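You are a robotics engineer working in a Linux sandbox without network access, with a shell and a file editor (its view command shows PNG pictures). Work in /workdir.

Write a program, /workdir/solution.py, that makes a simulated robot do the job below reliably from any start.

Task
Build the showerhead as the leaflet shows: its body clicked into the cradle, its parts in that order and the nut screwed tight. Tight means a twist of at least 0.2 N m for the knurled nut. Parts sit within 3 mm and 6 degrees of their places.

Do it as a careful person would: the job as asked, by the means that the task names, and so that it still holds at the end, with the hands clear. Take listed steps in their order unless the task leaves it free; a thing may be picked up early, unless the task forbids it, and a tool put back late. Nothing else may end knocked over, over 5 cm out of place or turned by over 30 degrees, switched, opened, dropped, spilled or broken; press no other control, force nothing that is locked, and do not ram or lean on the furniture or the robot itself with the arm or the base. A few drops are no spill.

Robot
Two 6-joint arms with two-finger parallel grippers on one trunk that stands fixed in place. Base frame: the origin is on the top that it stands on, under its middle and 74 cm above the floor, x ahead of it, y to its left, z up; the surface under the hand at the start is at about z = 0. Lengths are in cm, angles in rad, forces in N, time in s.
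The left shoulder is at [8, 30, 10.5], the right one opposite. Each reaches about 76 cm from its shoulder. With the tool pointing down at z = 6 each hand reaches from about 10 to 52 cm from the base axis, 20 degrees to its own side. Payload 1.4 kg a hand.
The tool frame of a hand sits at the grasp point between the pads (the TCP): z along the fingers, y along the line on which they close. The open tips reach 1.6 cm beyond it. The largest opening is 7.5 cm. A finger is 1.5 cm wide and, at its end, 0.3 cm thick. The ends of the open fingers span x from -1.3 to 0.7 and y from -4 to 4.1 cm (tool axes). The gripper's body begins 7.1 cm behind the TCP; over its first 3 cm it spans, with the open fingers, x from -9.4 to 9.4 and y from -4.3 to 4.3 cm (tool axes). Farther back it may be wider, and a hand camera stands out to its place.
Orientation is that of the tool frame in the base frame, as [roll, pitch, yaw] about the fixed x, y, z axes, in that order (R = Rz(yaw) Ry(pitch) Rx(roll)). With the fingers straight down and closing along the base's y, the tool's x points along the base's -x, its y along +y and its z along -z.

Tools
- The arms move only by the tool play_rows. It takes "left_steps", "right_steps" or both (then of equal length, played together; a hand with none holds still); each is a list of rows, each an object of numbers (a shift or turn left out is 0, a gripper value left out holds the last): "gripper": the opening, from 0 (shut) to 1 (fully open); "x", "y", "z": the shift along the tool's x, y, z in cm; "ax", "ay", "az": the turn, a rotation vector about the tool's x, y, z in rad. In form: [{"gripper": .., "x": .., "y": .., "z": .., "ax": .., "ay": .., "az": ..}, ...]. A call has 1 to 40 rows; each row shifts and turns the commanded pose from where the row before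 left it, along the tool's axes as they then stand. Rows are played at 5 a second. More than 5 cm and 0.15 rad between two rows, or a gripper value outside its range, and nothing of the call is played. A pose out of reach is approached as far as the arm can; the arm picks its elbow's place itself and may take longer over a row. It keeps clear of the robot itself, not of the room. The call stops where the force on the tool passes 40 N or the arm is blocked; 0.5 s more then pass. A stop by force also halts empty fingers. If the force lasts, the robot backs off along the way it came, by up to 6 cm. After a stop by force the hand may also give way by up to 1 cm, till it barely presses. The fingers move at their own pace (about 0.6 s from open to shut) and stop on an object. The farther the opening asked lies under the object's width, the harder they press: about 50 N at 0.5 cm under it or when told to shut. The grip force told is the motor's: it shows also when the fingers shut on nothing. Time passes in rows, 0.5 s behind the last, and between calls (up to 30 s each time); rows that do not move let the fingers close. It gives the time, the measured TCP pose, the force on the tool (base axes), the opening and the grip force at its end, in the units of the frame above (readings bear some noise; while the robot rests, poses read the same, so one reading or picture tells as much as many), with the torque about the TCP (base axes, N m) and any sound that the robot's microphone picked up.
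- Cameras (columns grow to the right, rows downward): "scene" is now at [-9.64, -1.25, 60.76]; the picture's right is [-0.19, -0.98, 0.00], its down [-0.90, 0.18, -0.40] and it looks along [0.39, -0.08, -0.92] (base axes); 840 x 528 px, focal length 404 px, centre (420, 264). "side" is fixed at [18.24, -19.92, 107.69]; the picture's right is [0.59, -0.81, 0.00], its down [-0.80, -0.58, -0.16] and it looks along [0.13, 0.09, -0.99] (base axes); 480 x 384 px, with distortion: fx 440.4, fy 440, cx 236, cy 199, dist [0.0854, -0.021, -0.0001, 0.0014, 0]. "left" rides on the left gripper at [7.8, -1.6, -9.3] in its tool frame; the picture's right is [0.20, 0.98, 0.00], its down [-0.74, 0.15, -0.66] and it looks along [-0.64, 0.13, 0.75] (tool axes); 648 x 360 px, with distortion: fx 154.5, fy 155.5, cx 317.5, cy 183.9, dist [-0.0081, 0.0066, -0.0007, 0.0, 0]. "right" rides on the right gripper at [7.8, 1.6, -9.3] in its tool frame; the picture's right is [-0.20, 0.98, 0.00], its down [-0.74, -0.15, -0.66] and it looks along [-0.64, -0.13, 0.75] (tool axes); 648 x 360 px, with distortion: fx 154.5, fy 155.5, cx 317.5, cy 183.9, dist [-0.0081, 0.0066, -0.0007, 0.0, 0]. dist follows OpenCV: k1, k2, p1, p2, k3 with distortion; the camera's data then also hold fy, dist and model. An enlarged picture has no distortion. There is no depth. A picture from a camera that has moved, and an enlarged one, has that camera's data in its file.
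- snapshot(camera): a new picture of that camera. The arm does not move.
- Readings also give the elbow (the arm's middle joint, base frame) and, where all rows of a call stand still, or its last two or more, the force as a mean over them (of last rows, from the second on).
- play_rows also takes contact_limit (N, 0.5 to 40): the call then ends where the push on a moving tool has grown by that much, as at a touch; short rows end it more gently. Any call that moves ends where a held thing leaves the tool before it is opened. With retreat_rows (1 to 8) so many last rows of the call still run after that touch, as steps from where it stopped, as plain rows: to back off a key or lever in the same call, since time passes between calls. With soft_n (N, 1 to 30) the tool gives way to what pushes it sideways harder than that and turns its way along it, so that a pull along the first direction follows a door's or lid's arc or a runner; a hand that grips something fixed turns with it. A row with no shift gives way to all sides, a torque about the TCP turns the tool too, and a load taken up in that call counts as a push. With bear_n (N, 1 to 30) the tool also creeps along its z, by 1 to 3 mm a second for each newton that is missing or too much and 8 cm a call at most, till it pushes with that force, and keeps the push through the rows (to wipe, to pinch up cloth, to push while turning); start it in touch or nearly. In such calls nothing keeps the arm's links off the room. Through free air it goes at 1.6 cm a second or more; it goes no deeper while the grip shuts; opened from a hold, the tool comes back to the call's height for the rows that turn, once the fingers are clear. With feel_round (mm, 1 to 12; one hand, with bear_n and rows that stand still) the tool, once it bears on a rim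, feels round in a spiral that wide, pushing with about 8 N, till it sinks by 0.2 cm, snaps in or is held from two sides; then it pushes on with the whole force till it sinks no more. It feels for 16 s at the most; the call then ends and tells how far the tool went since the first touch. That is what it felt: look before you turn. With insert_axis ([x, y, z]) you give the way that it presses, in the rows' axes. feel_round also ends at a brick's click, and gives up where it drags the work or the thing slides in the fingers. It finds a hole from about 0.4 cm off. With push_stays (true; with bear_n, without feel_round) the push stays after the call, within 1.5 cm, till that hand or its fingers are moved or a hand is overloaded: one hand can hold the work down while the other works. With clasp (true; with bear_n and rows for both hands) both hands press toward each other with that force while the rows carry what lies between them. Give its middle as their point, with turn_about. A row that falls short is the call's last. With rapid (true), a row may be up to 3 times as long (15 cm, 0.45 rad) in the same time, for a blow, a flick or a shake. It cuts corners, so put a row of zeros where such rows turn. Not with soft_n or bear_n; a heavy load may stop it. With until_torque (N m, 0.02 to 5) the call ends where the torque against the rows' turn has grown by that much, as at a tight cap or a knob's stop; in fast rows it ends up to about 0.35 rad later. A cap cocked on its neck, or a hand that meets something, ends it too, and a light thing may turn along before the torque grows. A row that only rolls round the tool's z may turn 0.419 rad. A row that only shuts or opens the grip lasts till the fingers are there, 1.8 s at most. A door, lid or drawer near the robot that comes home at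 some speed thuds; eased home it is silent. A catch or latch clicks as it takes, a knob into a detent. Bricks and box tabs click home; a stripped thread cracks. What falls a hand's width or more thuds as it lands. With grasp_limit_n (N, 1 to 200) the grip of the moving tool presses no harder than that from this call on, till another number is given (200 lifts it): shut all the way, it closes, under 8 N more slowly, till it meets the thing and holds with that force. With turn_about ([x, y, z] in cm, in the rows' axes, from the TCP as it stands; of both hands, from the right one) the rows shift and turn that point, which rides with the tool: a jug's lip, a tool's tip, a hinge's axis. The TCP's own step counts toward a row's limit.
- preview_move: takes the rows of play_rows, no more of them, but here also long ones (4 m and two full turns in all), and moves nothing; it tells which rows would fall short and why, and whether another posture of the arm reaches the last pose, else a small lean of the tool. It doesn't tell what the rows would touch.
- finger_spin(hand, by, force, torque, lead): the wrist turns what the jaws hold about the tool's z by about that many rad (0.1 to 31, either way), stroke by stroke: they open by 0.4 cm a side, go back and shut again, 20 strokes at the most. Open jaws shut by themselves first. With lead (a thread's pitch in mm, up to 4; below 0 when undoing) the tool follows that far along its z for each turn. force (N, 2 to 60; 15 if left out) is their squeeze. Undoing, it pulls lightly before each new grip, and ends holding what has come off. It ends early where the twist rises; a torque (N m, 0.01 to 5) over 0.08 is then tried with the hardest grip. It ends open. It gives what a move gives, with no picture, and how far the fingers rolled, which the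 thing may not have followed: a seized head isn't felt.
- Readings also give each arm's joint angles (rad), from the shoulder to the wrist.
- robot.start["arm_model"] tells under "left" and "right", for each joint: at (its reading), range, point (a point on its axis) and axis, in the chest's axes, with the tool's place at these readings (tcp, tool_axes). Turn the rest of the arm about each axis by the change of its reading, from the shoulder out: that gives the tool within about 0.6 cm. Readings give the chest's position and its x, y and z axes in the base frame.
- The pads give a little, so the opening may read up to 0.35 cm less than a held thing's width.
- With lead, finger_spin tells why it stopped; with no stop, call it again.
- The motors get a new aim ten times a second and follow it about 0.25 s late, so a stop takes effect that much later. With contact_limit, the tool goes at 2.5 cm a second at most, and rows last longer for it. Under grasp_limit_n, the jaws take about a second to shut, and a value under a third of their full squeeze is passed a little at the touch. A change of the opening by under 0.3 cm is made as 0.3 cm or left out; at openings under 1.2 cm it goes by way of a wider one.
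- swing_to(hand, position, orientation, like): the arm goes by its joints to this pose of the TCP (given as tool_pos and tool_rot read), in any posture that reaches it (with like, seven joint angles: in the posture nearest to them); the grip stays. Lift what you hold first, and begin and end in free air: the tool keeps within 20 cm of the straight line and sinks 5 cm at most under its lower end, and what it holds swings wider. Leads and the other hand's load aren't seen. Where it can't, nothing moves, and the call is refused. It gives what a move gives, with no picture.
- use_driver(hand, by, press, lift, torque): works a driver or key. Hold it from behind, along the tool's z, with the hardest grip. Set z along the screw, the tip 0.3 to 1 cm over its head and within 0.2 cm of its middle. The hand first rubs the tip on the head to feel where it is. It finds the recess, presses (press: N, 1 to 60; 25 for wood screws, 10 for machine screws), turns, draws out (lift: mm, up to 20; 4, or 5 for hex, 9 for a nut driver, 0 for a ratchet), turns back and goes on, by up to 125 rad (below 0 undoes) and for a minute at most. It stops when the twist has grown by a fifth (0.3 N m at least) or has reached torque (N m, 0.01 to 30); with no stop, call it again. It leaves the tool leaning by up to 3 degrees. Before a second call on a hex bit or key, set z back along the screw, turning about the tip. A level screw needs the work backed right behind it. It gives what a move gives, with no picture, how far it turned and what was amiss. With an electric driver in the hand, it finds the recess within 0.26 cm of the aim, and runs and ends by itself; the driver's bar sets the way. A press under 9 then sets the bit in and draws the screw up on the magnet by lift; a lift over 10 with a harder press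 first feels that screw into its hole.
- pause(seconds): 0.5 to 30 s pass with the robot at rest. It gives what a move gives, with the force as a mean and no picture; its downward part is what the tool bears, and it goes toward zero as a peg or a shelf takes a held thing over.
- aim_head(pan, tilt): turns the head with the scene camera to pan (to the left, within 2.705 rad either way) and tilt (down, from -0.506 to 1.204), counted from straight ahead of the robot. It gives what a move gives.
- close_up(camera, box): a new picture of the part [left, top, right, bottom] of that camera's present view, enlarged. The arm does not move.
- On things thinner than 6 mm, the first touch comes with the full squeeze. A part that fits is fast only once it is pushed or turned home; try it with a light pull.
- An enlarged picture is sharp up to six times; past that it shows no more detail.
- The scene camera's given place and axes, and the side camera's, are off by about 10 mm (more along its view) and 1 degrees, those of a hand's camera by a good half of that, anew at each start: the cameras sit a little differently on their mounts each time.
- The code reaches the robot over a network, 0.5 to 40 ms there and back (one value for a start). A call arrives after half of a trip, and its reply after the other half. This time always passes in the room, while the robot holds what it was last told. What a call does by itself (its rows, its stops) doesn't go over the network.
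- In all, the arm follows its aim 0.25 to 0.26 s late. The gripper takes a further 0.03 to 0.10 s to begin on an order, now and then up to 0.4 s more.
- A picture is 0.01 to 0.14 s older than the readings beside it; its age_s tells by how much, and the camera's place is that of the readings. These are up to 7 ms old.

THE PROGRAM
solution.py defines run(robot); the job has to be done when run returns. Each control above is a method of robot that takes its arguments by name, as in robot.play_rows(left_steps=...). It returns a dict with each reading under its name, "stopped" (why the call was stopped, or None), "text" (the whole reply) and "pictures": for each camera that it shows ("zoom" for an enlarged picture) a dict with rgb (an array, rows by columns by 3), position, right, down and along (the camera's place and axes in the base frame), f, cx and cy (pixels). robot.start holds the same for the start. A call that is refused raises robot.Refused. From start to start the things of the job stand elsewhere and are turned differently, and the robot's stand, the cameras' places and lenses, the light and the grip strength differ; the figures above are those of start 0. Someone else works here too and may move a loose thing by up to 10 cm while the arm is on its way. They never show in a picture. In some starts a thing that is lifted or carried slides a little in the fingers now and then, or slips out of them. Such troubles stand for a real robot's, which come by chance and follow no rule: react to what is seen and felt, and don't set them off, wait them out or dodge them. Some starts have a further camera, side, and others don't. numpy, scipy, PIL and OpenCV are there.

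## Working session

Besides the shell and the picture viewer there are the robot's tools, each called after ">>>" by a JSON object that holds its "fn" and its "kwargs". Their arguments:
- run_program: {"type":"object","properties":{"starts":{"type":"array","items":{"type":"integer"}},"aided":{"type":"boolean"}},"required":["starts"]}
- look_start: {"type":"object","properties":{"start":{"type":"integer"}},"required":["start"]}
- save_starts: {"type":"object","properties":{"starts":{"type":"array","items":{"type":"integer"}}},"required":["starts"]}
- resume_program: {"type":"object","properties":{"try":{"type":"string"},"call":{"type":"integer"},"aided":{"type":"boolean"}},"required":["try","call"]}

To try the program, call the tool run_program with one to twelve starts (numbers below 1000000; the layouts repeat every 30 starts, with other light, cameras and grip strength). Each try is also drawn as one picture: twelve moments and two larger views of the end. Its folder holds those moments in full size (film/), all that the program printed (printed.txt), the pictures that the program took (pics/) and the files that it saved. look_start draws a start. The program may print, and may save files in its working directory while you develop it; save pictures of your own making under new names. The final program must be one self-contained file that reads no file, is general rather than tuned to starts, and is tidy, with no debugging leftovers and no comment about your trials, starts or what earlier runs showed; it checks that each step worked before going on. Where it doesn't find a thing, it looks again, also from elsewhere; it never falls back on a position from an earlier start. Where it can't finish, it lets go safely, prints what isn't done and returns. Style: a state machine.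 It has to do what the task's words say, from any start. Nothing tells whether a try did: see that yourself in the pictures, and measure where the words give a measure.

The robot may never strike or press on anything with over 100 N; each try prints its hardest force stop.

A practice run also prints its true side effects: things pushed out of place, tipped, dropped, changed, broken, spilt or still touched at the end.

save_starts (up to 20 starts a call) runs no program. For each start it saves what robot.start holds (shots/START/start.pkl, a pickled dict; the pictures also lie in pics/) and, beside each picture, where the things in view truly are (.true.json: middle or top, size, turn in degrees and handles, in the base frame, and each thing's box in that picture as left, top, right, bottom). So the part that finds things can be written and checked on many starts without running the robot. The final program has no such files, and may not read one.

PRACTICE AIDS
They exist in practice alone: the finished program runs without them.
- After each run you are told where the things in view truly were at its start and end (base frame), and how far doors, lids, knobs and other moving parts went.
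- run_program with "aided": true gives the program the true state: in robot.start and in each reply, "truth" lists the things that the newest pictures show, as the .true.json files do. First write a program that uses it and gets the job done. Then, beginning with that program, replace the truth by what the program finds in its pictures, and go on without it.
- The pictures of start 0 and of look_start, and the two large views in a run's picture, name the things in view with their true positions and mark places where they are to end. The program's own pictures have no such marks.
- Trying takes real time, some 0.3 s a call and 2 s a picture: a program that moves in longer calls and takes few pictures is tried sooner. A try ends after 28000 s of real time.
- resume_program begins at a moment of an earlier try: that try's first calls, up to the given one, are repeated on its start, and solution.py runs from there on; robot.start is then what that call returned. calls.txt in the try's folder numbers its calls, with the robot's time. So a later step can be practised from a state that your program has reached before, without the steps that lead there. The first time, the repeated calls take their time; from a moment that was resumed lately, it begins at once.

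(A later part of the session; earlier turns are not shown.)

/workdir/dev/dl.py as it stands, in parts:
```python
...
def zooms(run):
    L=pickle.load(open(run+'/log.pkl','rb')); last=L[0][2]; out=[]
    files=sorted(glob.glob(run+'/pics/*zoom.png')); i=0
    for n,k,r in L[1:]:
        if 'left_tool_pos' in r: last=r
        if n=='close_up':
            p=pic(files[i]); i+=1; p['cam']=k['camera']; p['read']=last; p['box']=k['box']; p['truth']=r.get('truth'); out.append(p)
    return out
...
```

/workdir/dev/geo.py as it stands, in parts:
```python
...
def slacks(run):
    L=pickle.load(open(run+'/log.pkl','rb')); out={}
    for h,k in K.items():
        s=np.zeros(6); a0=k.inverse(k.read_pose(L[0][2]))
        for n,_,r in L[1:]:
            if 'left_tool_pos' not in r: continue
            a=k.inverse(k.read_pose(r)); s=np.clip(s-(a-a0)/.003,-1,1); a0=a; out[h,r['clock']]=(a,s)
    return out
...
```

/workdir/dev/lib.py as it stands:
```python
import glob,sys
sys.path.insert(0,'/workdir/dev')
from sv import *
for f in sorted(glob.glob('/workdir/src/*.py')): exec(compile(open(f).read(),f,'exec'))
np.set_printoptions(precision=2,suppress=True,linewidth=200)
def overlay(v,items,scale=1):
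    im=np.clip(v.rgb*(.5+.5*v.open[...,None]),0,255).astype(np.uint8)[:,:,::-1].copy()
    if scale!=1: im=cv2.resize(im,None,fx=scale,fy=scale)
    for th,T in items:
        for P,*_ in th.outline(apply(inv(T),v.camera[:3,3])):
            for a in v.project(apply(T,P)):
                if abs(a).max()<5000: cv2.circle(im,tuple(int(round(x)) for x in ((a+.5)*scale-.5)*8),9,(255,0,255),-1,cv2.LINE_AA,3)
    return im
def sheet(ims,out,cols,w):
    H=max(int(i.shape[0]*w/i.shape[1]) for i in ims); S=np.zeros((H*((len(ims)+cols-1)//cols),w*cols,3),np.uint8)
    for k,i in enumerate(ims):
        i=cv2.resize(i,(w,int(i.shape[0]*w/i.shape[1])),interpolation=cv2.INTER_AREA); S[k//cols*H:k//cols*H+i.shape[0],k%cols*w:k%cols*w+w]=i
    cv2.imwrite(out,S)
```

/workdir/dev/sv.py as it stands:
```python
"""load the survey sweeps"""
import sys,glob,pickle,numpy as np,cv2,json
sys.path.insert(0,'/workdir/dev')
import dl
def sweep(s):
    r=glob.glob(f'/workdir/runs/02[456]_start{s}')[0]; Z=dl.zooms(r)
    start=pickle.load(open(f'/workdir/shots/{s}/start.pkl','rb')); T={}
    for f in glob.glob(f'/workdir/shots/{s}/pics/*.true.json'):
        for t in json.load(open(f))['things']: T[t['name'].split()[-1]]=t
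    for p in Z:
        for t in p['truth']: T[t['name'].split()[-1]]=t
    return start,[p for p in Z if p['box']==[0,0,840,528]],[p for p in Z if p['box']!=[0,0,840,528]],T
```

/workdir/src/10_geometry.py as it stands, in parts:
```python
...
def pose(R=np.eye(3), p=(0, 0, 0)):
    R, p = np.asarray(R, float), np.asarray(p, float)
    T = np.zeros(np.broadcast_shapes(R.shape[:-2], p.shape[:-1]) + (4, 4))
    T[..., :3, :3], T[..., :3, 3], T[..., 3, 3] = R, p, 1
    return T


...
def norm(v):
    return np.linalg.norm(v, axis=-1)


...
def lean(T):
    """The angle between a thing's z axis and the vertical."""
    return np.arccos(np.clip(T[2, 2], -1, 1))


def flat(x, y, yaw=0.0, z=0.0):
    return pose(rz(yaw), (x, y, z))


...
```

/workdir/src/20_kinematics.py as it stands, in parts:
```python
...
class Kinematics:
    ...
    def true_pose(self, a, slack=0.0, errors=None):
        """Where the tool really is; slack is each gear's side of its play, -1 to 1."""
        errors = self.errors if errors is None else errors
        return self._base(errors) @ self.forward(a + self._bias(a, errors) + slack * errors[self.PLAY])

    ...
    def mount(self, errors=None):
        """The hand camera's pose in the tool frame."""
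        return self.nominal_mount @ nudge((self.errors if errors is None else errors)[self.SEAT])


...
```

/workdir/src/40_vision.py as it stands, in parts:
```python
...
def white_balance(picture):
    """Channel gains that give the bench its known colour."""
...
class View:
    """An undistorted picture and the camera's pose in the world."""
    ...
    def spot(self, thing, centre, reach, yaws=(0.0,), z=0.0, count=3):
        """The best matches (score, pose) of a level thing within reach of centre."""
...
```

View /workdir/start0/pics/000_scene.png

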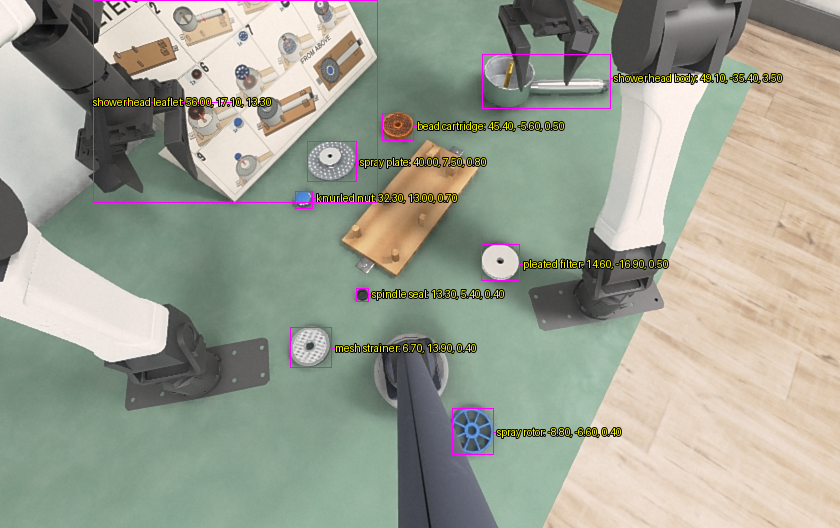

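```bash
cd /workdir; cat > dev/hv.py <<'EOF'
"""hand-camera views of start 1 with true poses"""
import sys,pickle,numpy as np
sys.path.insert(0,'/workdir/dev')
import geo,dl
def handviews(run):
    S=geo.slacks(run); out=[]
    for p in dl.zooms(run):
        if p['cam'] in geo.K:
            k=geo.K[p['cam']]; p['tool']=k.true_pose(*S[p['cam'],p['read']['clock']]); p['T']=p['tool']@k.mount(); out.append(p)
    return out
if __name__=='__main__':
    pickle.dump({r:handviews(f'/workdir/runs/{r}_start1') for r in('008','009','011','012','016','017','019')},open('/workdir/tmp/hv.pkl','wb'))
EOF
python dev/hv.py; cat > dev/t3.py <<'EOF'
from lib import *
H=pickle.load(open('/workdir/tmp/hv.pkl','rb'))
for r,P in H.items():
    print(r,len(P))
    for i,p in enumerate(P):
        if r in('008','009'): print('  ',i,p['cam'],p['box'],p['tool'][:3,3],[t['name'].split()[-1] for t in p['truth']])
print(H['009'][0]['truth'][0])
EOF
cd dev; python t3.py | cut -c1-170 | head -60; grep -l "snap" ../runs/*/printed.txt; cat e4.py | head -30
```

```text
008 0
009 63
   0 right [277, 40, 492, 219] [ 37.45 -23.81  10.91] ['strainer', 'filter', 'cartridge', 'rotor', 'seal', 'plate', 'body', 'nut', 'leaflet']
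   1 right [334, 48, 484, 189] [ 37.45 -23.81  10.91] ['strainer', 'filter', 'cartridge', 'rotor', 'seal', 'plate', 'body', 'nut', 'leaflet']
   2 right [0, 0, 648, 360] [ 37.45 -23.81  10.91] ['strainer', 'filter', 'cartridge', 'rotor', 'seal', 'plate', 'body', 'nut', 'leaflet']
   3 right [253, 43, 483, 187] [ 33.68 -24.86  13.19] ['strainer', 'filter', 'cartridge', 'rotor', 'seal', 'plate', 'body', 'nut', 'leaflet']
   4 right [347, 51, 475, 178] [ 33.68 -24.86  13.19] ['strainer', 'filter', 'cartridge', 'rotor', 'seal', 'plate', 'body', 'nut', 'leaflet']
   5 right [0, 0, 648, 360] [ 33.68 -24.86  13.19] ['strainer', 'filter', 'cartridge', 'rotor', 'seal', 'plate', 'body', 'nut', 'leaflet']
   6 right [125, 29, 399, 182] [ 42.34 -25.99  13.44] ['strainer', 'filter', 'cartridge', 'rotor', 'seal', 'plate', 'body', 'nut', 'leaflet']
   7 right [277, 37, 391, 174] [ 42.34 -25.99  13.44] ['strainer', 'filter', 'cartridge', 'rotor', 'seal', 'plate', 'body', 'nut', 'leaflet']
   8 right [0, 0, 648, 360] [ 42.34 -25.99  13.44] ['strainer', 'filter', 'cartridge', 'rotor', 'seal', 'plate', 'body', 'nut', 'leaflet']
   9 right [165, 44, 407, 180] [ 39.48 -25.96  15.31] ['strainer', 'filter', 'cartridge', 'rotor', 'seal', 'plate', 'body', 'nut', 'leaflet']
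   10 right [293, 52, 399, 172] [ 39.48 -25.96  15.31] ['strainer', 'filter', 'cartridge', 'rotor', 'seal', 'plate', 'body', 'nut', 'leaflet']
   11 right [0, 0, 648, 360] [ 39.48 -25.96  15.31] ['strainer', 'filter', 'cartridge', 'rotor', 'seal', 'plate', 'body', 'nut', 'leaflet']
   12 right [169, 76, 391, 202] [ 41.56 -24.09  14.02] ['strainer', 'filter', 'cartridge', 'rotor', 'seal', 'plate', 'body', 'nut', 'leaflet']
   13 right [282, 84, 383, 194] [ 41.56 -24.09  14.02] ['strainer', 'filter', 'cartridge', 'rotor', 'seal', 'plate', 'body', 'nut', 'leaflet']
   14 right [0, 0, 648, 360] [ 41.56 -24.09  14.02] ['strainer', 'filter', 'cartridge', 'rotor', 'seal', 'plate', 'body', 'nut', 'leaflet']
   15 right [76, 94, 308, 212] [ 46.77 -15.15  14.52] ['strainer', 'filter', 'cartridge', 'rotor', 'seal', 'plate', 'body', 'nut', 'leaflet']
   16 right [200, 102, 300, 204] [ 46.77 -15.15  14.52] ['strainer', 'filter', 'cartridge', 'rotor', 'seal', 'plate', 'body', 'nut', 'leaflet']
   17 right [0, 0, 648, 360] [ 46.77 -15.15  14.52] ['strainer', 'filter', 'cartridge', 'rotor', 'seal', 'plate', 'body', 'nut', 'leaflet']
   18 right [249, 73, 470, 197] [ 33.7  -27.54  15.31] ['strainer', 'filter', 'cartridge', 'rotor', 'seal', 'plate', 'body', 'nut', 'leaflet']
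   19 right [345, 81, 462, 189] [ 33.7  -27.54  15.31] ['strainer', 'filter', 'cartridge', 'rotor', 'seal', 'plate', 'body', 'nut', 'leaflet']
   20 right [0, 0, 648, 360] [ 33.7  -27.54  15.31] ['strainer', 'filter', 'cartridge', 'rotor', 'seal', 'plate', 'body', 'nut', 'leaflet']
   21 right [297, 55, 556, 193] [ 30.75 -41.06  15.22] ['strainer', 'filter', 'cartridge', 'rotor', 'seal', 'plate', 'body', 'nut', 'leaflet']
   22 right [400, 69, 548, 185] [ 30.75 -41.06  15.22] ['strainer', 'filter', 'cartridge', 'rotor', 'seal', 'plate', 'body', 'nut', 'leaflet']
   23 right [0, 0, 648, 360] [ 30.75 -41.06  15.22] ['strainer', 'filter', 'cartridge', 'rotor', 'seal', 'plate', 'body', 'nut', 'leaflet']
   24 right [164, 3, 416, 188] [ 44.06 -27.96  11.04] ['strainer', 'filter', 'cartridge', 'rotor', 'seal', 'plate', 'body', 'nut', 'leaflet']
   25 right [262, 11, 408, 180] [ 44.06 -27.96  11.04] ['strainer', 'filter', 'cartridge', 'rotor', 'seal', 'plate', 'body', 'nut', 'leaflet']
   26 right [0, 0, 648, 360] [ 44.06 -27.96  11.04] ['strainer', 'filter', 'cartridge', 'rotor', 'seal', 'plate', 'body', 'nut', 'leaflet']
   27 right [246, 37, 545, 198] [ 34.27 -31.29  11.02] ['strainer', 'filter', 'cartridge', 'rotor', 'seal', 'plate', 'body', 'nut', 'leaflet']
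   28 right [362, 45, 537, 189] [ 34.27 -31.29  11.02] ['strainer', 'filter', 'cartridge', 'rotor', 'seal', 'plate', 'body', 'nut', 'leaflet']
   29 right [0, 0, 648, 360] [ 34.27 -31.29  11.02] ['strainer', 'filter', 'cartridge', 'rotor', 'seal', 'plate', 'body', 'nut', 'leaflet']
   30 right [241, 67, 489, 199] [ 33.96 -31.28  13.71] ['strainer', 'filter', 'cartridge', 'rotor', 'seal', 'plate', 'body', 'nut', 'leaflet']
   31 right [352, 75, 481, 191] [ 33.96 -31.28  13.71] ['strainer', 'filter', 'cartridge', 'rotor', 'seal', 'plate', 'body', 'nut', 'leaflet']
   32 right [0, 0, 648, 360] [ 33.96 -31.28  13.71] ['strainer', 'filter', 'cartridge', 'rotor', 'seal', 'plate', 'body', 'nut', 'leaflet']
   33 right [236, 31, 480, 168] [ 31.63 -29.8   15.24] ['strainer', 'filter', 'cartridge', 'rotor', 'seal', 'plate', 'body', 'nut', 'leaflet']
   34 right [350, 39, 472, 160] [ 31.63 -29.8   15.24] ['strainer', 'filter', 'cartridge', 'rotor', 'seal', 'plate', 'body', 'nut', 'leaflet']
   35 right [0, 0, 648, 360] [ 31.63 -29.8   15.24] ['strainer', 'filter', 'cartridge', 'rotor', 'seal', 'plate', 'body', 'nut', 'leaflet']
   36 right [228, 24, 529, 180] [ 34.31 -35.37  13.29] ['strainer', 'filter', 'cartridge', 'rotor', 'seal', 'plate', 'body', 'nut', 'leaflet']
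   37 right [368, 32, 521, 172] [ 34.31 -35.37  13.29] ['strainer', 'filter', 'cartridge', 'rotor', 'seal', 'plate', 'body', 'nut', 'leaflet']
   38 right [0, 0, 648, 360] [ 34.31 -35.37  13.29] ['strainer', 'filter', 'cartridge', 'rotor', 'seal', 'plate', 'body', 'nut', 'leaflet']
   39 right [149, 104, 341, 219] [ 45.5  -17.71  12.5 ] ['strainer', 'filter', 'cartridge', 'rotor', 'seal', 'plate', 'body', 'nut', 'leaflet']
   40 right [238, 112, 333, 211] [ 45.5  -17.71  12.5 ] ['strainer', 'filter', 'cartridge', 'rotor', 'seal', 'plate', 'body', 'nut', 'leaflet']
   41 right [0, 0, 648, 360] [ 45.5  -17.71  12.5 ] ['strainer', 'filter', 'cartridge', 'rotor', 'seal', 'plate', 'body', 'nut', 'leaflet']
   42 left [284, 91, 360, 168] [47.89 32.19  9.66] ['strainer', 'filter', 'cartridge', 'rotor', 'seal', 'plate', 'body', 'nut', 'leaflet']
   43 left [280, 98, 367, 182] [48.86 32.27  5.95] ['strainer', 'filter', 'cartridge', 'rotor', 'seal', 'plate', 'body', 'nut', 'leaflet']
   44 left [278, 85, 385, 179] [50.6  32.39  3.96] ['strainer', 'filter', 'cartridge', 'rotor', 'seal', 'plate', 'body', 'nut', 'leaflet']
   45 left [271, 59, 378, 167] [45.92 10.85  9.54] ['strainer', 'filter', 'cartridge', 'rotor', 'seal', 'plate', 'body', 'nut', 'leaflet']
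   46 left [264, 75, 385, 188] [46.14 10.7   5.81] ['strainer', 'filter', 'cartridge', 'rotor', 'seal', 'plate', 'body', 'nut', 'leaflet']
   47 left [253, 57, 407, 186] [47.69  9.98  3.77] ['strainer', 'filter', 'cartridge', 'rotor', 'seal', 'plate', 'body', 'nut', 'leaflet']
   48 left [298, 72, 355, 135] [41.52 -4.81  9.54] ['strainer', 'filter', 'cartridge', 'rotor', 'seal', 'plate', 'body', 'nut', 'leaflet']
   49 left [293, 98, 354, 161] [41.68 -4.87  5.9 ] ['strainer', 'filter', 'cartridge', 'rotor', 'seal', 'plate', 'body', 'nut', 'leaflet']
   50 left [292, 108, 363, 174] [42.85 -6.    3.21] ['strainer', 'filter', 'cartridge', 'rotor', 'seal', 'plate', 'body', 'nut', 'leaflet']
   51 left [295, 107, 341, 157] [22.91  3.56  8.28] ['strainer', 'filter', 'cartridge', 'rotor', 'seal', 'plate', 'body', 'nut', 'leaflet']
   52 left [294, 125, 343, 178] [22.56  4.01  4.76] ['strainer', 'filter', 'cartridge', 'rotor', 'seal', 'plate', 'body', 'nut', 'leaflet']
   53 left [294, 122, 346, 179] [22.65  3.85  3.69] ['strainer', 'filter', 'cartridge', 'rotor', 'seal', 'plate', 'body', 'nut', 'leaflet']
   54 left [280, 96, 356, 174] [15.   -0.31  8.49] ['strainer', 'filter', 'cartridge', 'rotor', 'seal', 'plate', 'body', 'nut', 'leaflet']
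   55 left [276, 105, 362, 190] [15.1  -0.56  4.79] ['strainer', 'filter', 'cartridge', 'rotor', 'seal', 'plate', 'body', 'nut', 'leaflet']
   56 left [276, 78, 378, 177] [15.61 -2.23  3.74] ['strainer', 'filter', 'cartridge', 'rotor', 'seal', 'plate', 'body', 'nut', 'leaflet']
   57 left [278, 88, 356, 169] [ 6.2  15.28  8.71] ['strainer', 'filter', 'cartridge', 'rotor', 'seal', 'plate', 'body', 'nut', 'leaflet']
../runs/013_start1/printed.txt
def run(robot):
    robot=Rec(robot); rng=np.random.default_rng(3)
    M={h:Mover(robot,h) for h in SIDE}
    def ball(c,r,z): return np.array([[c[0]+r*np.cos(t),c[1]+r*np.sin(t),k] for t in np.arange(8)*PI/4 for k in (0,z)])
    def visit(m,T,zmin):
        a=ik(m.h,T)
        if not ok(a,.05): return False
        a0=ik(m.h,m.C)
        low=min(fk(m.h,a0+(a-a0)*t)[2,3] for t in np.linspace(0,1,12))
        if low<zmin: return False
        m.joint(a,3); return True
    m=M['right']; home=ik('right',m.C); cup=np.array([45.63,-26.94]); hd=np.array([np.cos(np.radians(-145)),np.sin(np.radians(-145))]); n=0
    while n<14:
        T=tool([rng.uniform(28,52),rng.uniform(-48,-14),rng.uniform(10.5,17)],rng.uniform(-2.6,2.6),rng.uniform(-.2,.7))
        K=T@mount('right'); B=np.r_[ball(cup,5,7),ball(cup+hd*19,1.5,3)]; d=(B-K[:3,3])@K[:3,:3]; u=d[:,:2]/d[:,2:]
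        if d[:,2].min()<3 or np.abs(u[:,0]).max()>1.9 or u[:,1].min()<-1.1 or u[:16,1].max()>.12 or d[:16,2].mean()>24: continue
        if not visit(m,T,10.3): continue
        n+=1; m.zoom(B,20); m.zoom(B[:16],12); robot.close_up(camera='right',box=[0,0,648,360])
    m.joint(home)
    m=M['left']; home=ik('left',m.C)
    for c,r in (((48.8,32.8),2.9),((46.2,10.9),4.4),((41.8,-4.7),1.5),((22.6,4.3),1.),((15.3,-.2),2.9),((6.5,16.2),2.9),((54.2,22.1),2.9)):
        az=np.arctan2(c[1]-30,c[0]-6); dist=np.hypot(c[1]-30,c[0]-6); tilt=max(0,(dist-38)*.035)
        for back,z,tl in ((0,9,0),(0,4.5,0),(-2,4.5,.3)):
            if not visit(m,tool([c[0]-back*np.cos(az),c[1]-back*np.sin(az),z],az,tilt+tl),min(z,m.C[2,3])-1): print('skip',c,z); continue
            m.zoom(ball(c,r,1.5),14)
        T=m.C.copy(); T[2,3]=10; m.line(T)
    m.joint(home)
    robot.save()
```

```bash
cd /workdir/dev; cat > t3.py <<'EOF'
from lib import *
H=pickle.load(open('/workdir/tmp/hv.pkl','rb')); P=H['009']
gl=white_balance(pickle.load(open('/workdir/shots/1/start.pkl','rb'))['pictures']['left']); gr=white_balance(pickle.load(open('/workdir/shots/1/start.pkl','rb'))['pictures']['right'])
T={t['name'].split()[-1]:t for p in P for t in p['truth']}
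ims=[]
for k,name in enumerate(('rotor','plate','nut','seal','cartridge','strainer','filter')):
    part=[s for s in STEPS if s.name==name][0]
    for j in range(3):
        i=42+3*k+j
        if i>=len(P): continue
        p=P[i]; v=View(p,p['T'],gl); c=np.array(T[name]['centre'][:2])
        sc,G=v.spot(part,c,3,count=1)[0]
        f=v.fit(part,G,[.5,.5,.01,.002,.002,0],.6); f2=v.fit(part,G,[.5,.5,.5,.1,.1,0],.6)
        print(name,j,'spot %.2f'%sc,G[:2,3]-c,'fit %.2f'%f.share,f.pose[:2,3]-c,'free %.2f'%f2.share,f2.pose[:3,3]-[*c,0],'lean %.1f'%np.degrees(lean(f2.pose)))
        if j!=0: ims.append(overlay(v,[(part,f.pose)]))
sheet(ims,'/workdir/tmp/a.png',5,330)
EOF
python t3.py; cat ../runs/013_start1/printed.txt | head -30; ls e*.py | tr '\n' ' '; grep -l "by the spindle\|4\.4\]" e*.py
```

```text
rotor 0 spot 0.68 [0.5 0. ] fit 1.00 [0.1  0.04] free 1.00 [0.03 0.02 0.12] lean 0.7
rotor 1 spot 0.72 [0.5 0. ] fit 1.00 [0.14 0.05] free 1.00 [0.06 0.04 0.11] lean 0.4
rotor 2 spot 0.86 [0.5  0.25] fit 0.59 [0.28 0.14] free 1.00 [0.12 0.04 0.17] lean 0.2
plate 0 spot 1.00 [ 0.   -0.25] fit 0.89 [0.16 0.02] free 0.82 [ 0.24 -0.    0.03] lean 1.7
plate 1 spot 1.00 [0.25 0.  ] fit 0.79 [0.17 0.02] free 0.80 [ 0.2  -0.    0.09] lean 1.8
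plate 2 spot 1.00 [-0.25  0.  ] fit 0.61 [0.27 0.05] free 0.96 [0.13 0.02 0.14] lean 0.0
nut 0 spot 0.99 [0. 0.] fit 0.72 [0.09 0.06] free 0.97 [ 0.11  0.05 -0.01] lean 3.0
nut 1 spot 0.94 [0.25 0.  ] fit 0.62 [0.07 0.15] free 0.91 [0.18 0.08 0.02] lean 3.3
nut 2 spot 0.77 [-0.25  0.25] fit 0.62 [0.08 0.06] free 0.96 [0.03 0.1  0.14] lean 4.0
seal 0 spot 0.73 [0. 0.] fit 1.00 [0.03 0.  ] free 1.00 [ 0.06 -0.03 -0.16] lean 2.9
seal 1 spot 0.84 [-0.25  0.  ] fit 1.00 [ 0.02 -0.08] free 1.00 [ 0.06 -0.11 -0.13] lean 3.2
seal 2 spot 0.93 [0. 0.] fit 1.00 [ 0.07 -0.17] free 1.00 [ 0.12 -0.22 -0.11] lean 2.4
cartridge 0 spot 0.94 [0.   0.25] fit 0.68 [-0.1   0.05] free 0.65 [ 0.01  0.07 -0.31] lean 7.1
cartridge 1 spot 0.99 [0. 0.] fit 1.00 [-0.05  0.01] free 1.00 [-0.04 -0.   -0.06] lean 0.8
cartridge 2 spot 0.98 [ 0.   -0.25] fit 1.00 [ 0.   -0.06] free 0.99 [-0.01 -0.04  0.02] lean 0.5
strainer 0 spot 1.00 [-0.25 -0.25] fit 0.81 [-0.09 -0.17] free 1.00 [-0.08 -0.04  0.29] lean 1.8
strainer 1 spot 1.00 [-0.25 -0.5 ] fit 0.89 [-0.1  -0.39] free 1.00 [-0.1  -0.26  0.24] lean 1.7
strainer 2 spot 1.00 [-0.25 -0.25] fit 0.75 [-0.11 -0.23] free 1.00 [-0.1  -0.09  0.29] lean 1.9
filter 0 spot 1.00 [ 0.25 -0.5 ] fit 1.00 [ 0.08 -0.22] free 1.00 [ 0.01 -0.23  0.11] lean 0.8
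filter 1 spot 0.99 [0.5 0. ] fit 0.38 [0.29 0.03] free 1.00 [0.11 0.03 0.26] lean 0.5
filter 2 spot 0.92 [0.5 0. ] fit 0.37 [0.28 0.05] free 1.00 [0.11 0.07 0.22] lean 0.2
start t 47.7 T [30.855  7.804  6.591] F [2.95, 3.15, 15.23] M [-0.25, 0.17, -0.01] w 0.91 53.8 lag [0. 0. 0. 0. 0. 0.]
push t 49.2 T [30.838  7.811  6.554] F [2.39, 1.83, 17.46] M [-0.29, 0.22, -0.01] w 0.91 54.5 lag [  0.9   9.9 -18.5  17.9  -2.5  -0.9]
  TRUE body {'centre': [31.0, 0.4, 4.8], 'yaw': -90.0, 'tilt': 0, 'foot_top_z': [1.3, 8.3]}
push t 50.8 T [30.833  7.849  6.54 ] F [1.71, 1.02, 18.85] M [-0.28, 0.26, 0.03] w 0.91 54.4 lag [  0.   16.4 -30.7  31.2  -4.    0.5]
  TRUE body {'centre': [31.0, 0.4, 4.8], 'yaw': -90.0, 'tilt': 0, 'foot_top_z': [1.3, 8.3]}
  NOTE None ['heard: snap']
push t 52.4 T [30.843  7.86   6.376] F [0.7, -0.81, 20.18] M [-0.17, 0.25, 0.01] w 0.91 53.8 lag [ -0.7  21.8 -46.7  48.2  -3.9   0.6]
  TRUE body {'centre': [31.0, 0.5, 4.7], 'yaw': -90.0, 'tilt': 0, 'foot_top_z': [1.2, 8.2]}
pull t 54.0 T [30.801  7.883  6.385] F [-1.94, -3.36, 15.86] M [-0.15, 0.21, 0.01] w 0.91 54.4 lag [  1.5  22.2 -47.2  48.3  -7.3  -1.5]
  TRUE body {'centre': [31.0, 0.5, 4.7], 'yaw': -90.0, 'tilt': 0, 'foot_top_z': [1.2, 8.2]}
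pull t 55.6 T [30.803  7.888  6.402] F [-4.77, -7.69, 11.7] M [0.0, 0.13, 0.01] w 0.91 53.9 lag [  0.8  22.1 -46.3  47.6  -7.1  -0.8]
  TRUE body {'centre': [31.0, 0.5, 4.7], 'yaw': -90.0, 'tilt': 0, 'foot_top_z': [1.2, 8.2]}
pull t 57.2 T [30.747  7.824  6.435] F [-6.2, -9.5, 8.32] M [0.17, 0.08, -0.05] w 0.91 53.8 lag [  1.4  20.5 -41.1  38.6  -7.8  -0.6]
  TRUE body {'centre': [31.0, 0.4, 4.7], 'yaw': -90.0, 'tilt': 0, 'foot_top_z': [1.2, 8.2]}
pull t 58.8 T [30.757  7.835  6.479] F [-6.51, -9.38, 6.32] M [0.16, 0.02, -0.07] w 0.91 54.4 lag [  1.4  11.2 -24.   22.2  -7.7  -1.4]
  TRUE body {'centre': [31.0, 0.4, 4.7], 'yaw': -90.0, 'tilt': 0, 'foot_top_z': [1.2, 8.2]}
pull t 60.4 T [30.768  7.862  6.496] F [-6.35, -9.31, 4.11] M [0.18, -0.06, -0.08] w 0.91 53.8 lag [  1.6   5.8 -14.2  13.9  -8.   -0.5]
  TRUE body {'centre': [31.0, 0.4, 4.7], 'yaw': -90.0, 'tilt': 0, 'foot_top_z': [1.2, 8.2]}
pull t 62.0 T [30.756  7.876  6.519] F [-6.56, -9.43, 1.37] M [0.16, -0.08, -0.08] w 0.87 54.4 lag [ 2.2 -3.   2.  -1.7 -9.2 -0.9]
  TRUE body {'centre': [31.0, 0.4, 4.7], 'yaw': -90.0, 'tilt': 0, 'foot_top_z': [1.2, 8.2]}
pull t 63.5 T [30.749  7.842  6.553] F [-6.91, -9.12, -1.1] M [0.19, -0.16, -0.12] w 0.87 53.9 lag [  1.8  -9.7  15.2 -15.9  -7.9  -2.9]
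  TRUE body {'centre': [31.0, 0.4, 4.7], 'yaw': -90.0, 'tilt': 0, 'foot_top_z': [1.2, 8.2]}
pull t 65.1 T [30.748  7.852  6.576] F [-7.02, -9.65, -2.94] M [0.25, -0.14, -0.08] w 0.91 54.4 lag [  2.1 -17.9  30.1 -30.4  -9.7  -6.5]
  TRUE body {'centre': [31.0, 0.4, 4.7], 'yaw': -90.0, 'tilt': 0, 'foot_top_z': [1.2, 8.2]}
pull t 66.7 T [30.783  7.861  6.628] F [-7.75, -9.69, -5.37] M [0.22, -0.21, 0.0] w 0.91 53.6 lag [  2.4 -29.3  52.1 -50.8  -9.5 -12.5]
  TRUE body {'centre': [31.0, 0.4, 4.7], 'yaw': -90.0, 'tilt': 0, 'foot_top_z': [1.2, 8.2]}
pull t 68.3 T [30.798  7.853  6.652] F [-7.33, -10.31, -7.81] M [0.25, -0.25, -0.01] w 0.91 54.1 lag [  1.7 -37.3  66.8 -65.1  -9.3 -17. ]
  TRUE body {'centre': [31.0, 0.4, 4.7], 'yaw': -90.0, 'tilt': 0, 'foot_top_z': [1.2, 8.2]}
pull t 69.9 T [30.814  7.842  6.655] F [-7.99, -10.39, -9.53] M [0.29, -0.29, 0.02] w 0.91 54.6 lag [  1.1 -47.6  84.8 -82.3  -8.4 -20.9]
  TRUE body {'centre': [31.0, 0.4, 4.7], 'yaw': -90.0, 'tilt': 0, 'foot_top_z': [1.2, 8.2]}
e1.py e10.py e11.py e12.py e13.py e14.py e15.py e2.py e3.py e4.py e5.py e6.py e7.py e8.py e9.py e6.py
```

View /workdir/tmp/a.png

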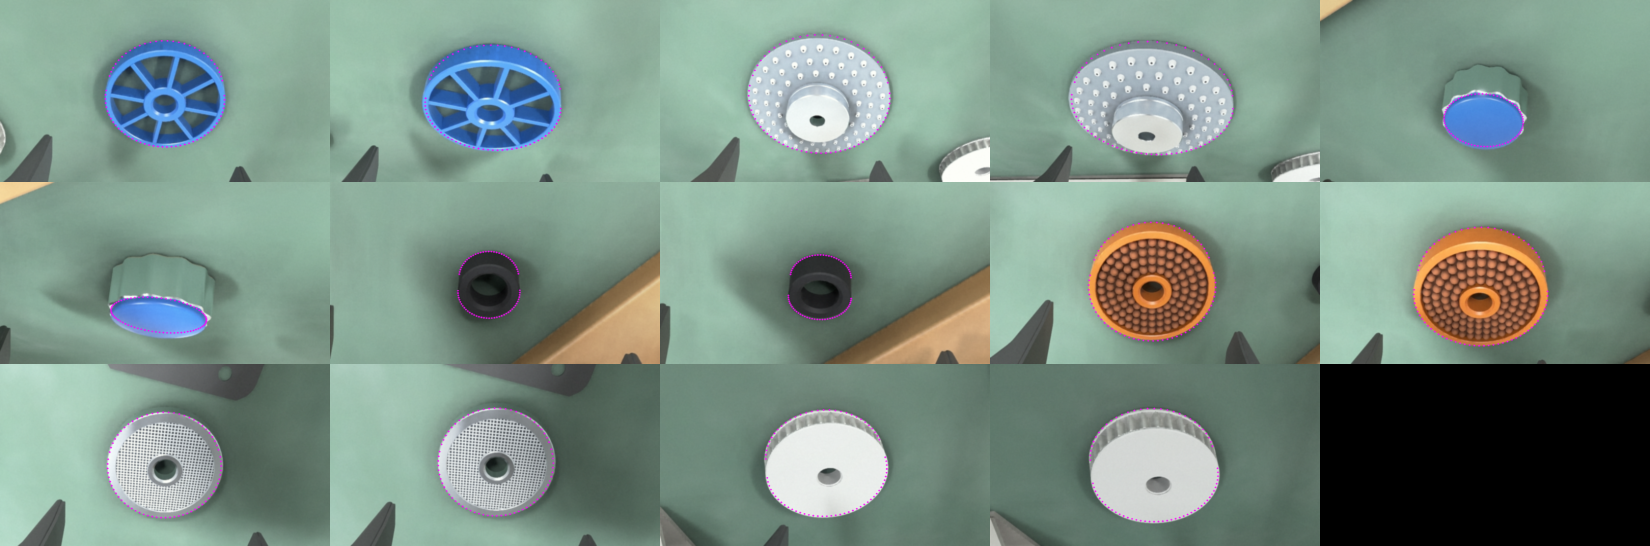

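```bash
cd /workdir/dev; cat > t4.py <<'EOF'
from lib import *
H=pickle.load(open('/workdir/tmp/hv.pkl','rb')); st=pickle.load(open('/workdir/shots/1/start.pkl','rb'))
G={h:white_balance(st['pictures'][h]) for h in('left','right')}
T={t['name'].split()[-1]:t for p in H['009'] for t in p['truth']}
print({k:t.get('size') for k,t in T.items()})
ims=[]
for r in('011','012','016','017','019'):
  for i,p in enumerate(H[r]):
    v=View(p,p['T'],G[p['cam']]); t={t['name'].split()[-1]:t for t in p['truth']}
    c=[(x['foot_top_z'][0],k) for k,x in t.items() if k not in('leaflet',) and (k=='body' or norm(np.array(x['centre'][:2])-p['tool'][:2,3])<3)]
    if not c: continue
    name=max(c)[1] if len(c)==1 else max(x for x in c if x[1]!='body')[1]; part=[s for s in STEPS if s.name==name][0]; x=t[name]
    c=np.array(x['centre'][:2]); yaw=0
    if part is BODY: yaw=np.radians(x['yaw']); c=c-7.6*np.array([np.cos(yaw),np.sin(yaw)])
    Gs=flat(*c,yaw,x['foot_top_z'][0])
    f=v.fit(part,Gs,[.5,.5,.5,.1,.1,0],.5)
    print(r,i,name,'true',Gs[:3,3],x['tilt'],'share %.2f'%f.share,'pos',f.pose[:3,3],'d',f.pose[:3,3]-Gs[:3,3],'lean %.1f'%np.degrees(lean(f.pose)))
    im=overlay(v,[(part,f.pose)]); cv2.putText(im,f'{r} {i}',(5,40),0,1.4,(0,0,255),3); ims.append(im)
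sheet(ims,'/workdir/tmp/a.png',6,300)
EOF
python t4.py; cat e6.py
```

```text
{'strainer': [5.8, 5.8, 0.8], 'filter': [5.8, 5.8, 1.0], 'cartridge': [5.8, 5.8, 1.0], 'rotor': [5.6, 5.6, 0.8], 'seal': [1.8, 1.8, 0.8], 'plate': [8.7, 8.7, 1.6], 'body': [24.6, 9.4, 7.0], 'nut': [2.8, 2.8, 1.4], 'leaflet': [42.0, 19.3, 26.5]}
011 0 body true [ 45.63 -26.94   0.  ] 0 share 0.72 pos [ 45.81 -27.04   0.  ] d [ 0.18 -0.1   0.  ] lean 0.7
011 1 body true [ 45.45 -26.83   2.2 ] 1 share 0.67 pos [ 45.53 -26.91   2.33] d [ 0.08 -0.07  0.13] lean 0.1
011 2 body true [ 45.45 -26.73   0.  ] 0 share 0.62 pos [ 45.49 -26.87  -0.03] d [ 0.05 -0.14 -0.03] lean 0.4
011 3 body true [ 45.55 -26.83   2.4 ] 0 share 0.52 pos [ 45.44 -26.85   2.4 ] d [-0.1  -0.01  0.  ] lean 0.1
011 4 body true [ 45.45 -26.73   0.  ] 0 share 0.73 pos [ 45.59 -26.73   0.05] d [0.14 0.01 0.05] lean 0.7
011 5 body true [ 45.25 -26.73   2.5 ] 1 share 0.61 pos [ 45.26 -26.66   2.56] d [0.01 0.08 0.06] lean 0.1
011 6 body true [ 45.15 -26.73   0.  ] 0 share 0.14 pos [ 45.09 -26.81  -0.05] d [-0.06 -0.07 -0.05] lean 1.7
011 7 body true [ 44.83 -26.74   2.  ] 2 share 0.08 pos [ 44.78 -26.71   2.3 ] d [-0.05  0.03  0.3 ] lean 1.1
012 0 body true [31.17  8.3   3.5 ] 4 share 0.33 pos [30.93  8.34  3.74] d [-0.23  0.05  0.24] lean 2.0
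012 1 body true [31.   8.   1.3] 0 share 0.60 pos [30.94  8.18  1.22] d [-0.06  0.18 -0.08] lean 0.8
012 2 body true [31.   8.   1.3] 0 share 0.83 pos [30.89  8.05  1.29] d [-0.11  0.05 -0.01] lean 0.3
016 0 strainer true [ 6.6 16.2  0. ] 0 share 0.79 pos [ 6.54 16.45  0.5 ] d [-0.06  0.25  0.5 ] lean 2.1
016 1 strainer true [31.   8.1  7.3] 23 share 0.36 pos [30.91  8.17  7.53] d [-0.09  0.07  0.23] lean 3.8
016 2 strainer true [31.   8.   1.9] 0 share 0.40 pos [30.91  8.07  2.27] d [-0.09  0.07  0.37] lean 0.4
016 3 filter true [54.3 22.1  0. ] 0 share 0.85 pos [54.36 22.12  0.09] d [0.06 0.02 0.09] lean 0.2
016 4 filter true [31.   8.1  8.5] 0 share 0.67 pos [31.03  8.05  8.5 ] d [ 0.03 -0.05  0.  ] lean 0.3
016 5 filter true [31.   8.1  4.5] 0 share 0.45 pos [31.    8.03  4.57] d [ 0.   -0.07  0.07] lean 1.0
016 6 cartridge true [15.2 -0.2  0. ] 0 share 0.88 pos [15.22 -0.25 -0.04] d [ 0.02 -0.05 -0.04] lean 0.2
016 7 cartridge true [31.1  8.1  8.4] 1 share 0.64 pos [31.06  8.07  8.37] d [-0.04 -0.03 -0.03] lean 0.5
016 8 cartridge true [31.   8.1  5.2] 0 share 0.51 pos [31.05  8.15  4.88] d [ 0.05  0.05 -0.32] lean 7.3
016 9 rotor true [48.9 32.7  0. ] 0 share 1.00 pos [48.99 32.74  0.07] d [0.09 0.04 0.07] lean 0.3
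016 10 rotor true [31.1  8.1  8.6] 0 share 1.00 pos [31.09  8.03  8.57] d [-0.01 -0.07 -0.03] lean 0.5
016 11 rotor true [31.   8.1  6.1] 1 share 1.00 pos [30.93  8.08  6.13] d [-0.07 -0.02  0.03] lean 0.4
016 12 seal true [22.6  4.3  0. ] 0 share 0.42 pos [22.82  4.22 -0.13] d [ 0.22 -0.08 -0.13] lean 3.1
016 13 seal true [31.1  8.   8.4] 1 share 0.42 pos [31.07  8.27  8.67] d [-0.03  0.27  0.27] lean 1.1
016 14 seal true [31.   8.   6.9] 1 share 0.90 pos [30.96  7.96  6.66] d [-0.04 -0.04 -0.24] lean 1.4
016 15 plate true [46.3 10.9  0. ] 0 share 0.69 pos [46.3  10.91  0.08] d [-0.    0.01  0.08] lean 0.1
016 16 plate true [31.   8.1  8.5] 0 share 0.74 pos [30.94  8.09  8.47] d [-0.06 -0.01 -0.03] lean 0.6
016 17 seal true [31.   7.9  6.1] 2 share 0.00 pos [31.   7.9  6.1] d [0. 0. 0.] lean 0.0
017 0 cartridge true [15.3 -0.2  0. ] 0 share 0.00 pos [15.3 -0.2  0. ] d [0. 0. 0.] lean 0.0
017 1 cartridge true [31.1  7.9  8.5] 0 share 0.00 pos [31.1  7.9  8.5] d [0. 0. 0.] lean 0.0
017 2 cartridge true [31.   8.   3.7] 0 share 0.02 pos [30.96  7.98  3.69] d [-0.04 -0.02 -0.01] lean 0.1
017 3 cartridge true [31.   8.   3.7] 0 share 0.04 pos [31.25  7.9   3.89] d [ 0.25 -0.1   0.19] lean 0.8
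017 4 rotor true [48.9 32.6  0. ] 0 share 0.00 pos [48.9 32.6  0. ] d [0. 0. 0.] lean 0.0
017 5 rotor true [31.1  8.1  8.7] 0 share 0.01 pos [31.13  8.01  8.75] d [ 0.03 -0.09  0.05] lean 0.3
017 6 rotor true [31.   8.   4.7] 0 share 0.07 pos [31.03  8.08  4.68] d [ 0.03  0.08 -0.02] lean 0.4
017 7 rotor true [31.   8.1  4.7] 0 share 0.04 pos [30.96  8.24  4.62] d [-0.04  0.14 -0.08] lean 0.3
017 8 seal true [22.6  4.3  0. ] 0 share 0.01 pos [22.65  4.3   0.02] d [0.05 0.   0.02] lean 0.0
017 9 seal true [31.1  7.9  8.6] 0 share 0.06 pos [31.3   7.83  8.76] d [ 0.2  -0.07  0.16] lean 0.5
017 10 seal true [31.  8.  6.] 0 share 0.19 pos [30.93  7.82  6.17] d [-0.07 -0.18  0.17] lean 0.3
017 11 seal true [31.   8.1  5.7] 1 share 0.19 pos [31.    7.86  5.69] d [ 0.   -0.24 -0.01] lean 1.1
017 12 plate true [46.3 10.9  0. ] 0 share 0.26 pos [46.15 10.88 -0.44] d [-0.15 -0.02 -0.44] lean 3.5
017 13 plate true [31.   8.   8.8] 0 share 0.00 pos [31.   8.   8.8] d [0. 0. 0.] lean 0.0
017 14 seal true [31.   8.1  5.7] 1 share 0.12 pos [30.89  7.86  5.78] d [-0.11 -0.24  0.08] lean 1.0
017 15 seal true [31.   8.1  5.7] 1 share 0.15 pos [31.08  7.88  5.9 ] d [ 0.08 -0.22  0.2 ] lean 0.5
019 0 nut true [35.8 20.9  0. ] 0 share 0.00 pos [35.8 20.9  0. ] d [0. 0. 0.] lean 0.0
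019 1 nut true [30.9  8.   8.6] 1 share 0.00 pos [30.9  8.   8.6] d [0. 0. 0.] lean 0.0
019 2 nut true [31.  8.  8.] 0 share 0.00 pos [31.  8.  8.] d [0. 0. 0.] lean 0.0
019 3 nut true [31.  8.  8.] 0 share 0.00 pos [31.  8.  8.] d [0. 0. 0.] lean 0.0
019 4 nut true [31.  8.  8.] 0 share 0.00 pos [31.  8.  8.] d [0. 0. 0.] lean 0.0
def run(robot):
    robot=Rec(robot)
    try: go(robot)
    finally: robot.save()
def pad(p,yaw,tilt): return tool(p,yaw,tilt)@shift(-.15,0,-1.05)
def go(robot):
    R=Arm(robot,'right'); R.sync(); R.grip(.4)
    cup=np.array([45.63,-26.94]); hd=np.radians(-145); box=[340,160,520,280]; C=np.array([30.98,8.17])
    T=pad([*cup,4.4],hd+PI,.35); up=shift(z=5)@T
    R.joint(up); R.settle(up,.1); R.line(T); R.settle(T,.06); R.grip(0); held=inv(R.T)@flat(*cup,hd)
    R.line(up); R.joint(flat(*C,-PI/2,5.2)@inv(held)); R.settle(flat(*C,-PI/2,4.8)@inv(held)); truth(robot,'body',box=box); R.zoom(C,8,(0,9))
    for z in (4,3.5,3,2.5,2,1.6,1.2,.8,.4,0,-.5,-1):
        r=R.line(flat(*C,-PI/2,z)@inv(held),step=.3,hold=3); R.show('z %.1f'%z); t=truth(robot,'body',box=box)
        if 'click' in r['text']: break
    R.zoom(C,8,(0,9))
    R.line(R.T); R.grip(.4); R.line(shift(z=5)@R.T); R.zoom(C,8,(0,9)); truth(robot,'body',box=box)
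    R.joint(tool([35,-25,10],0,.2))
```

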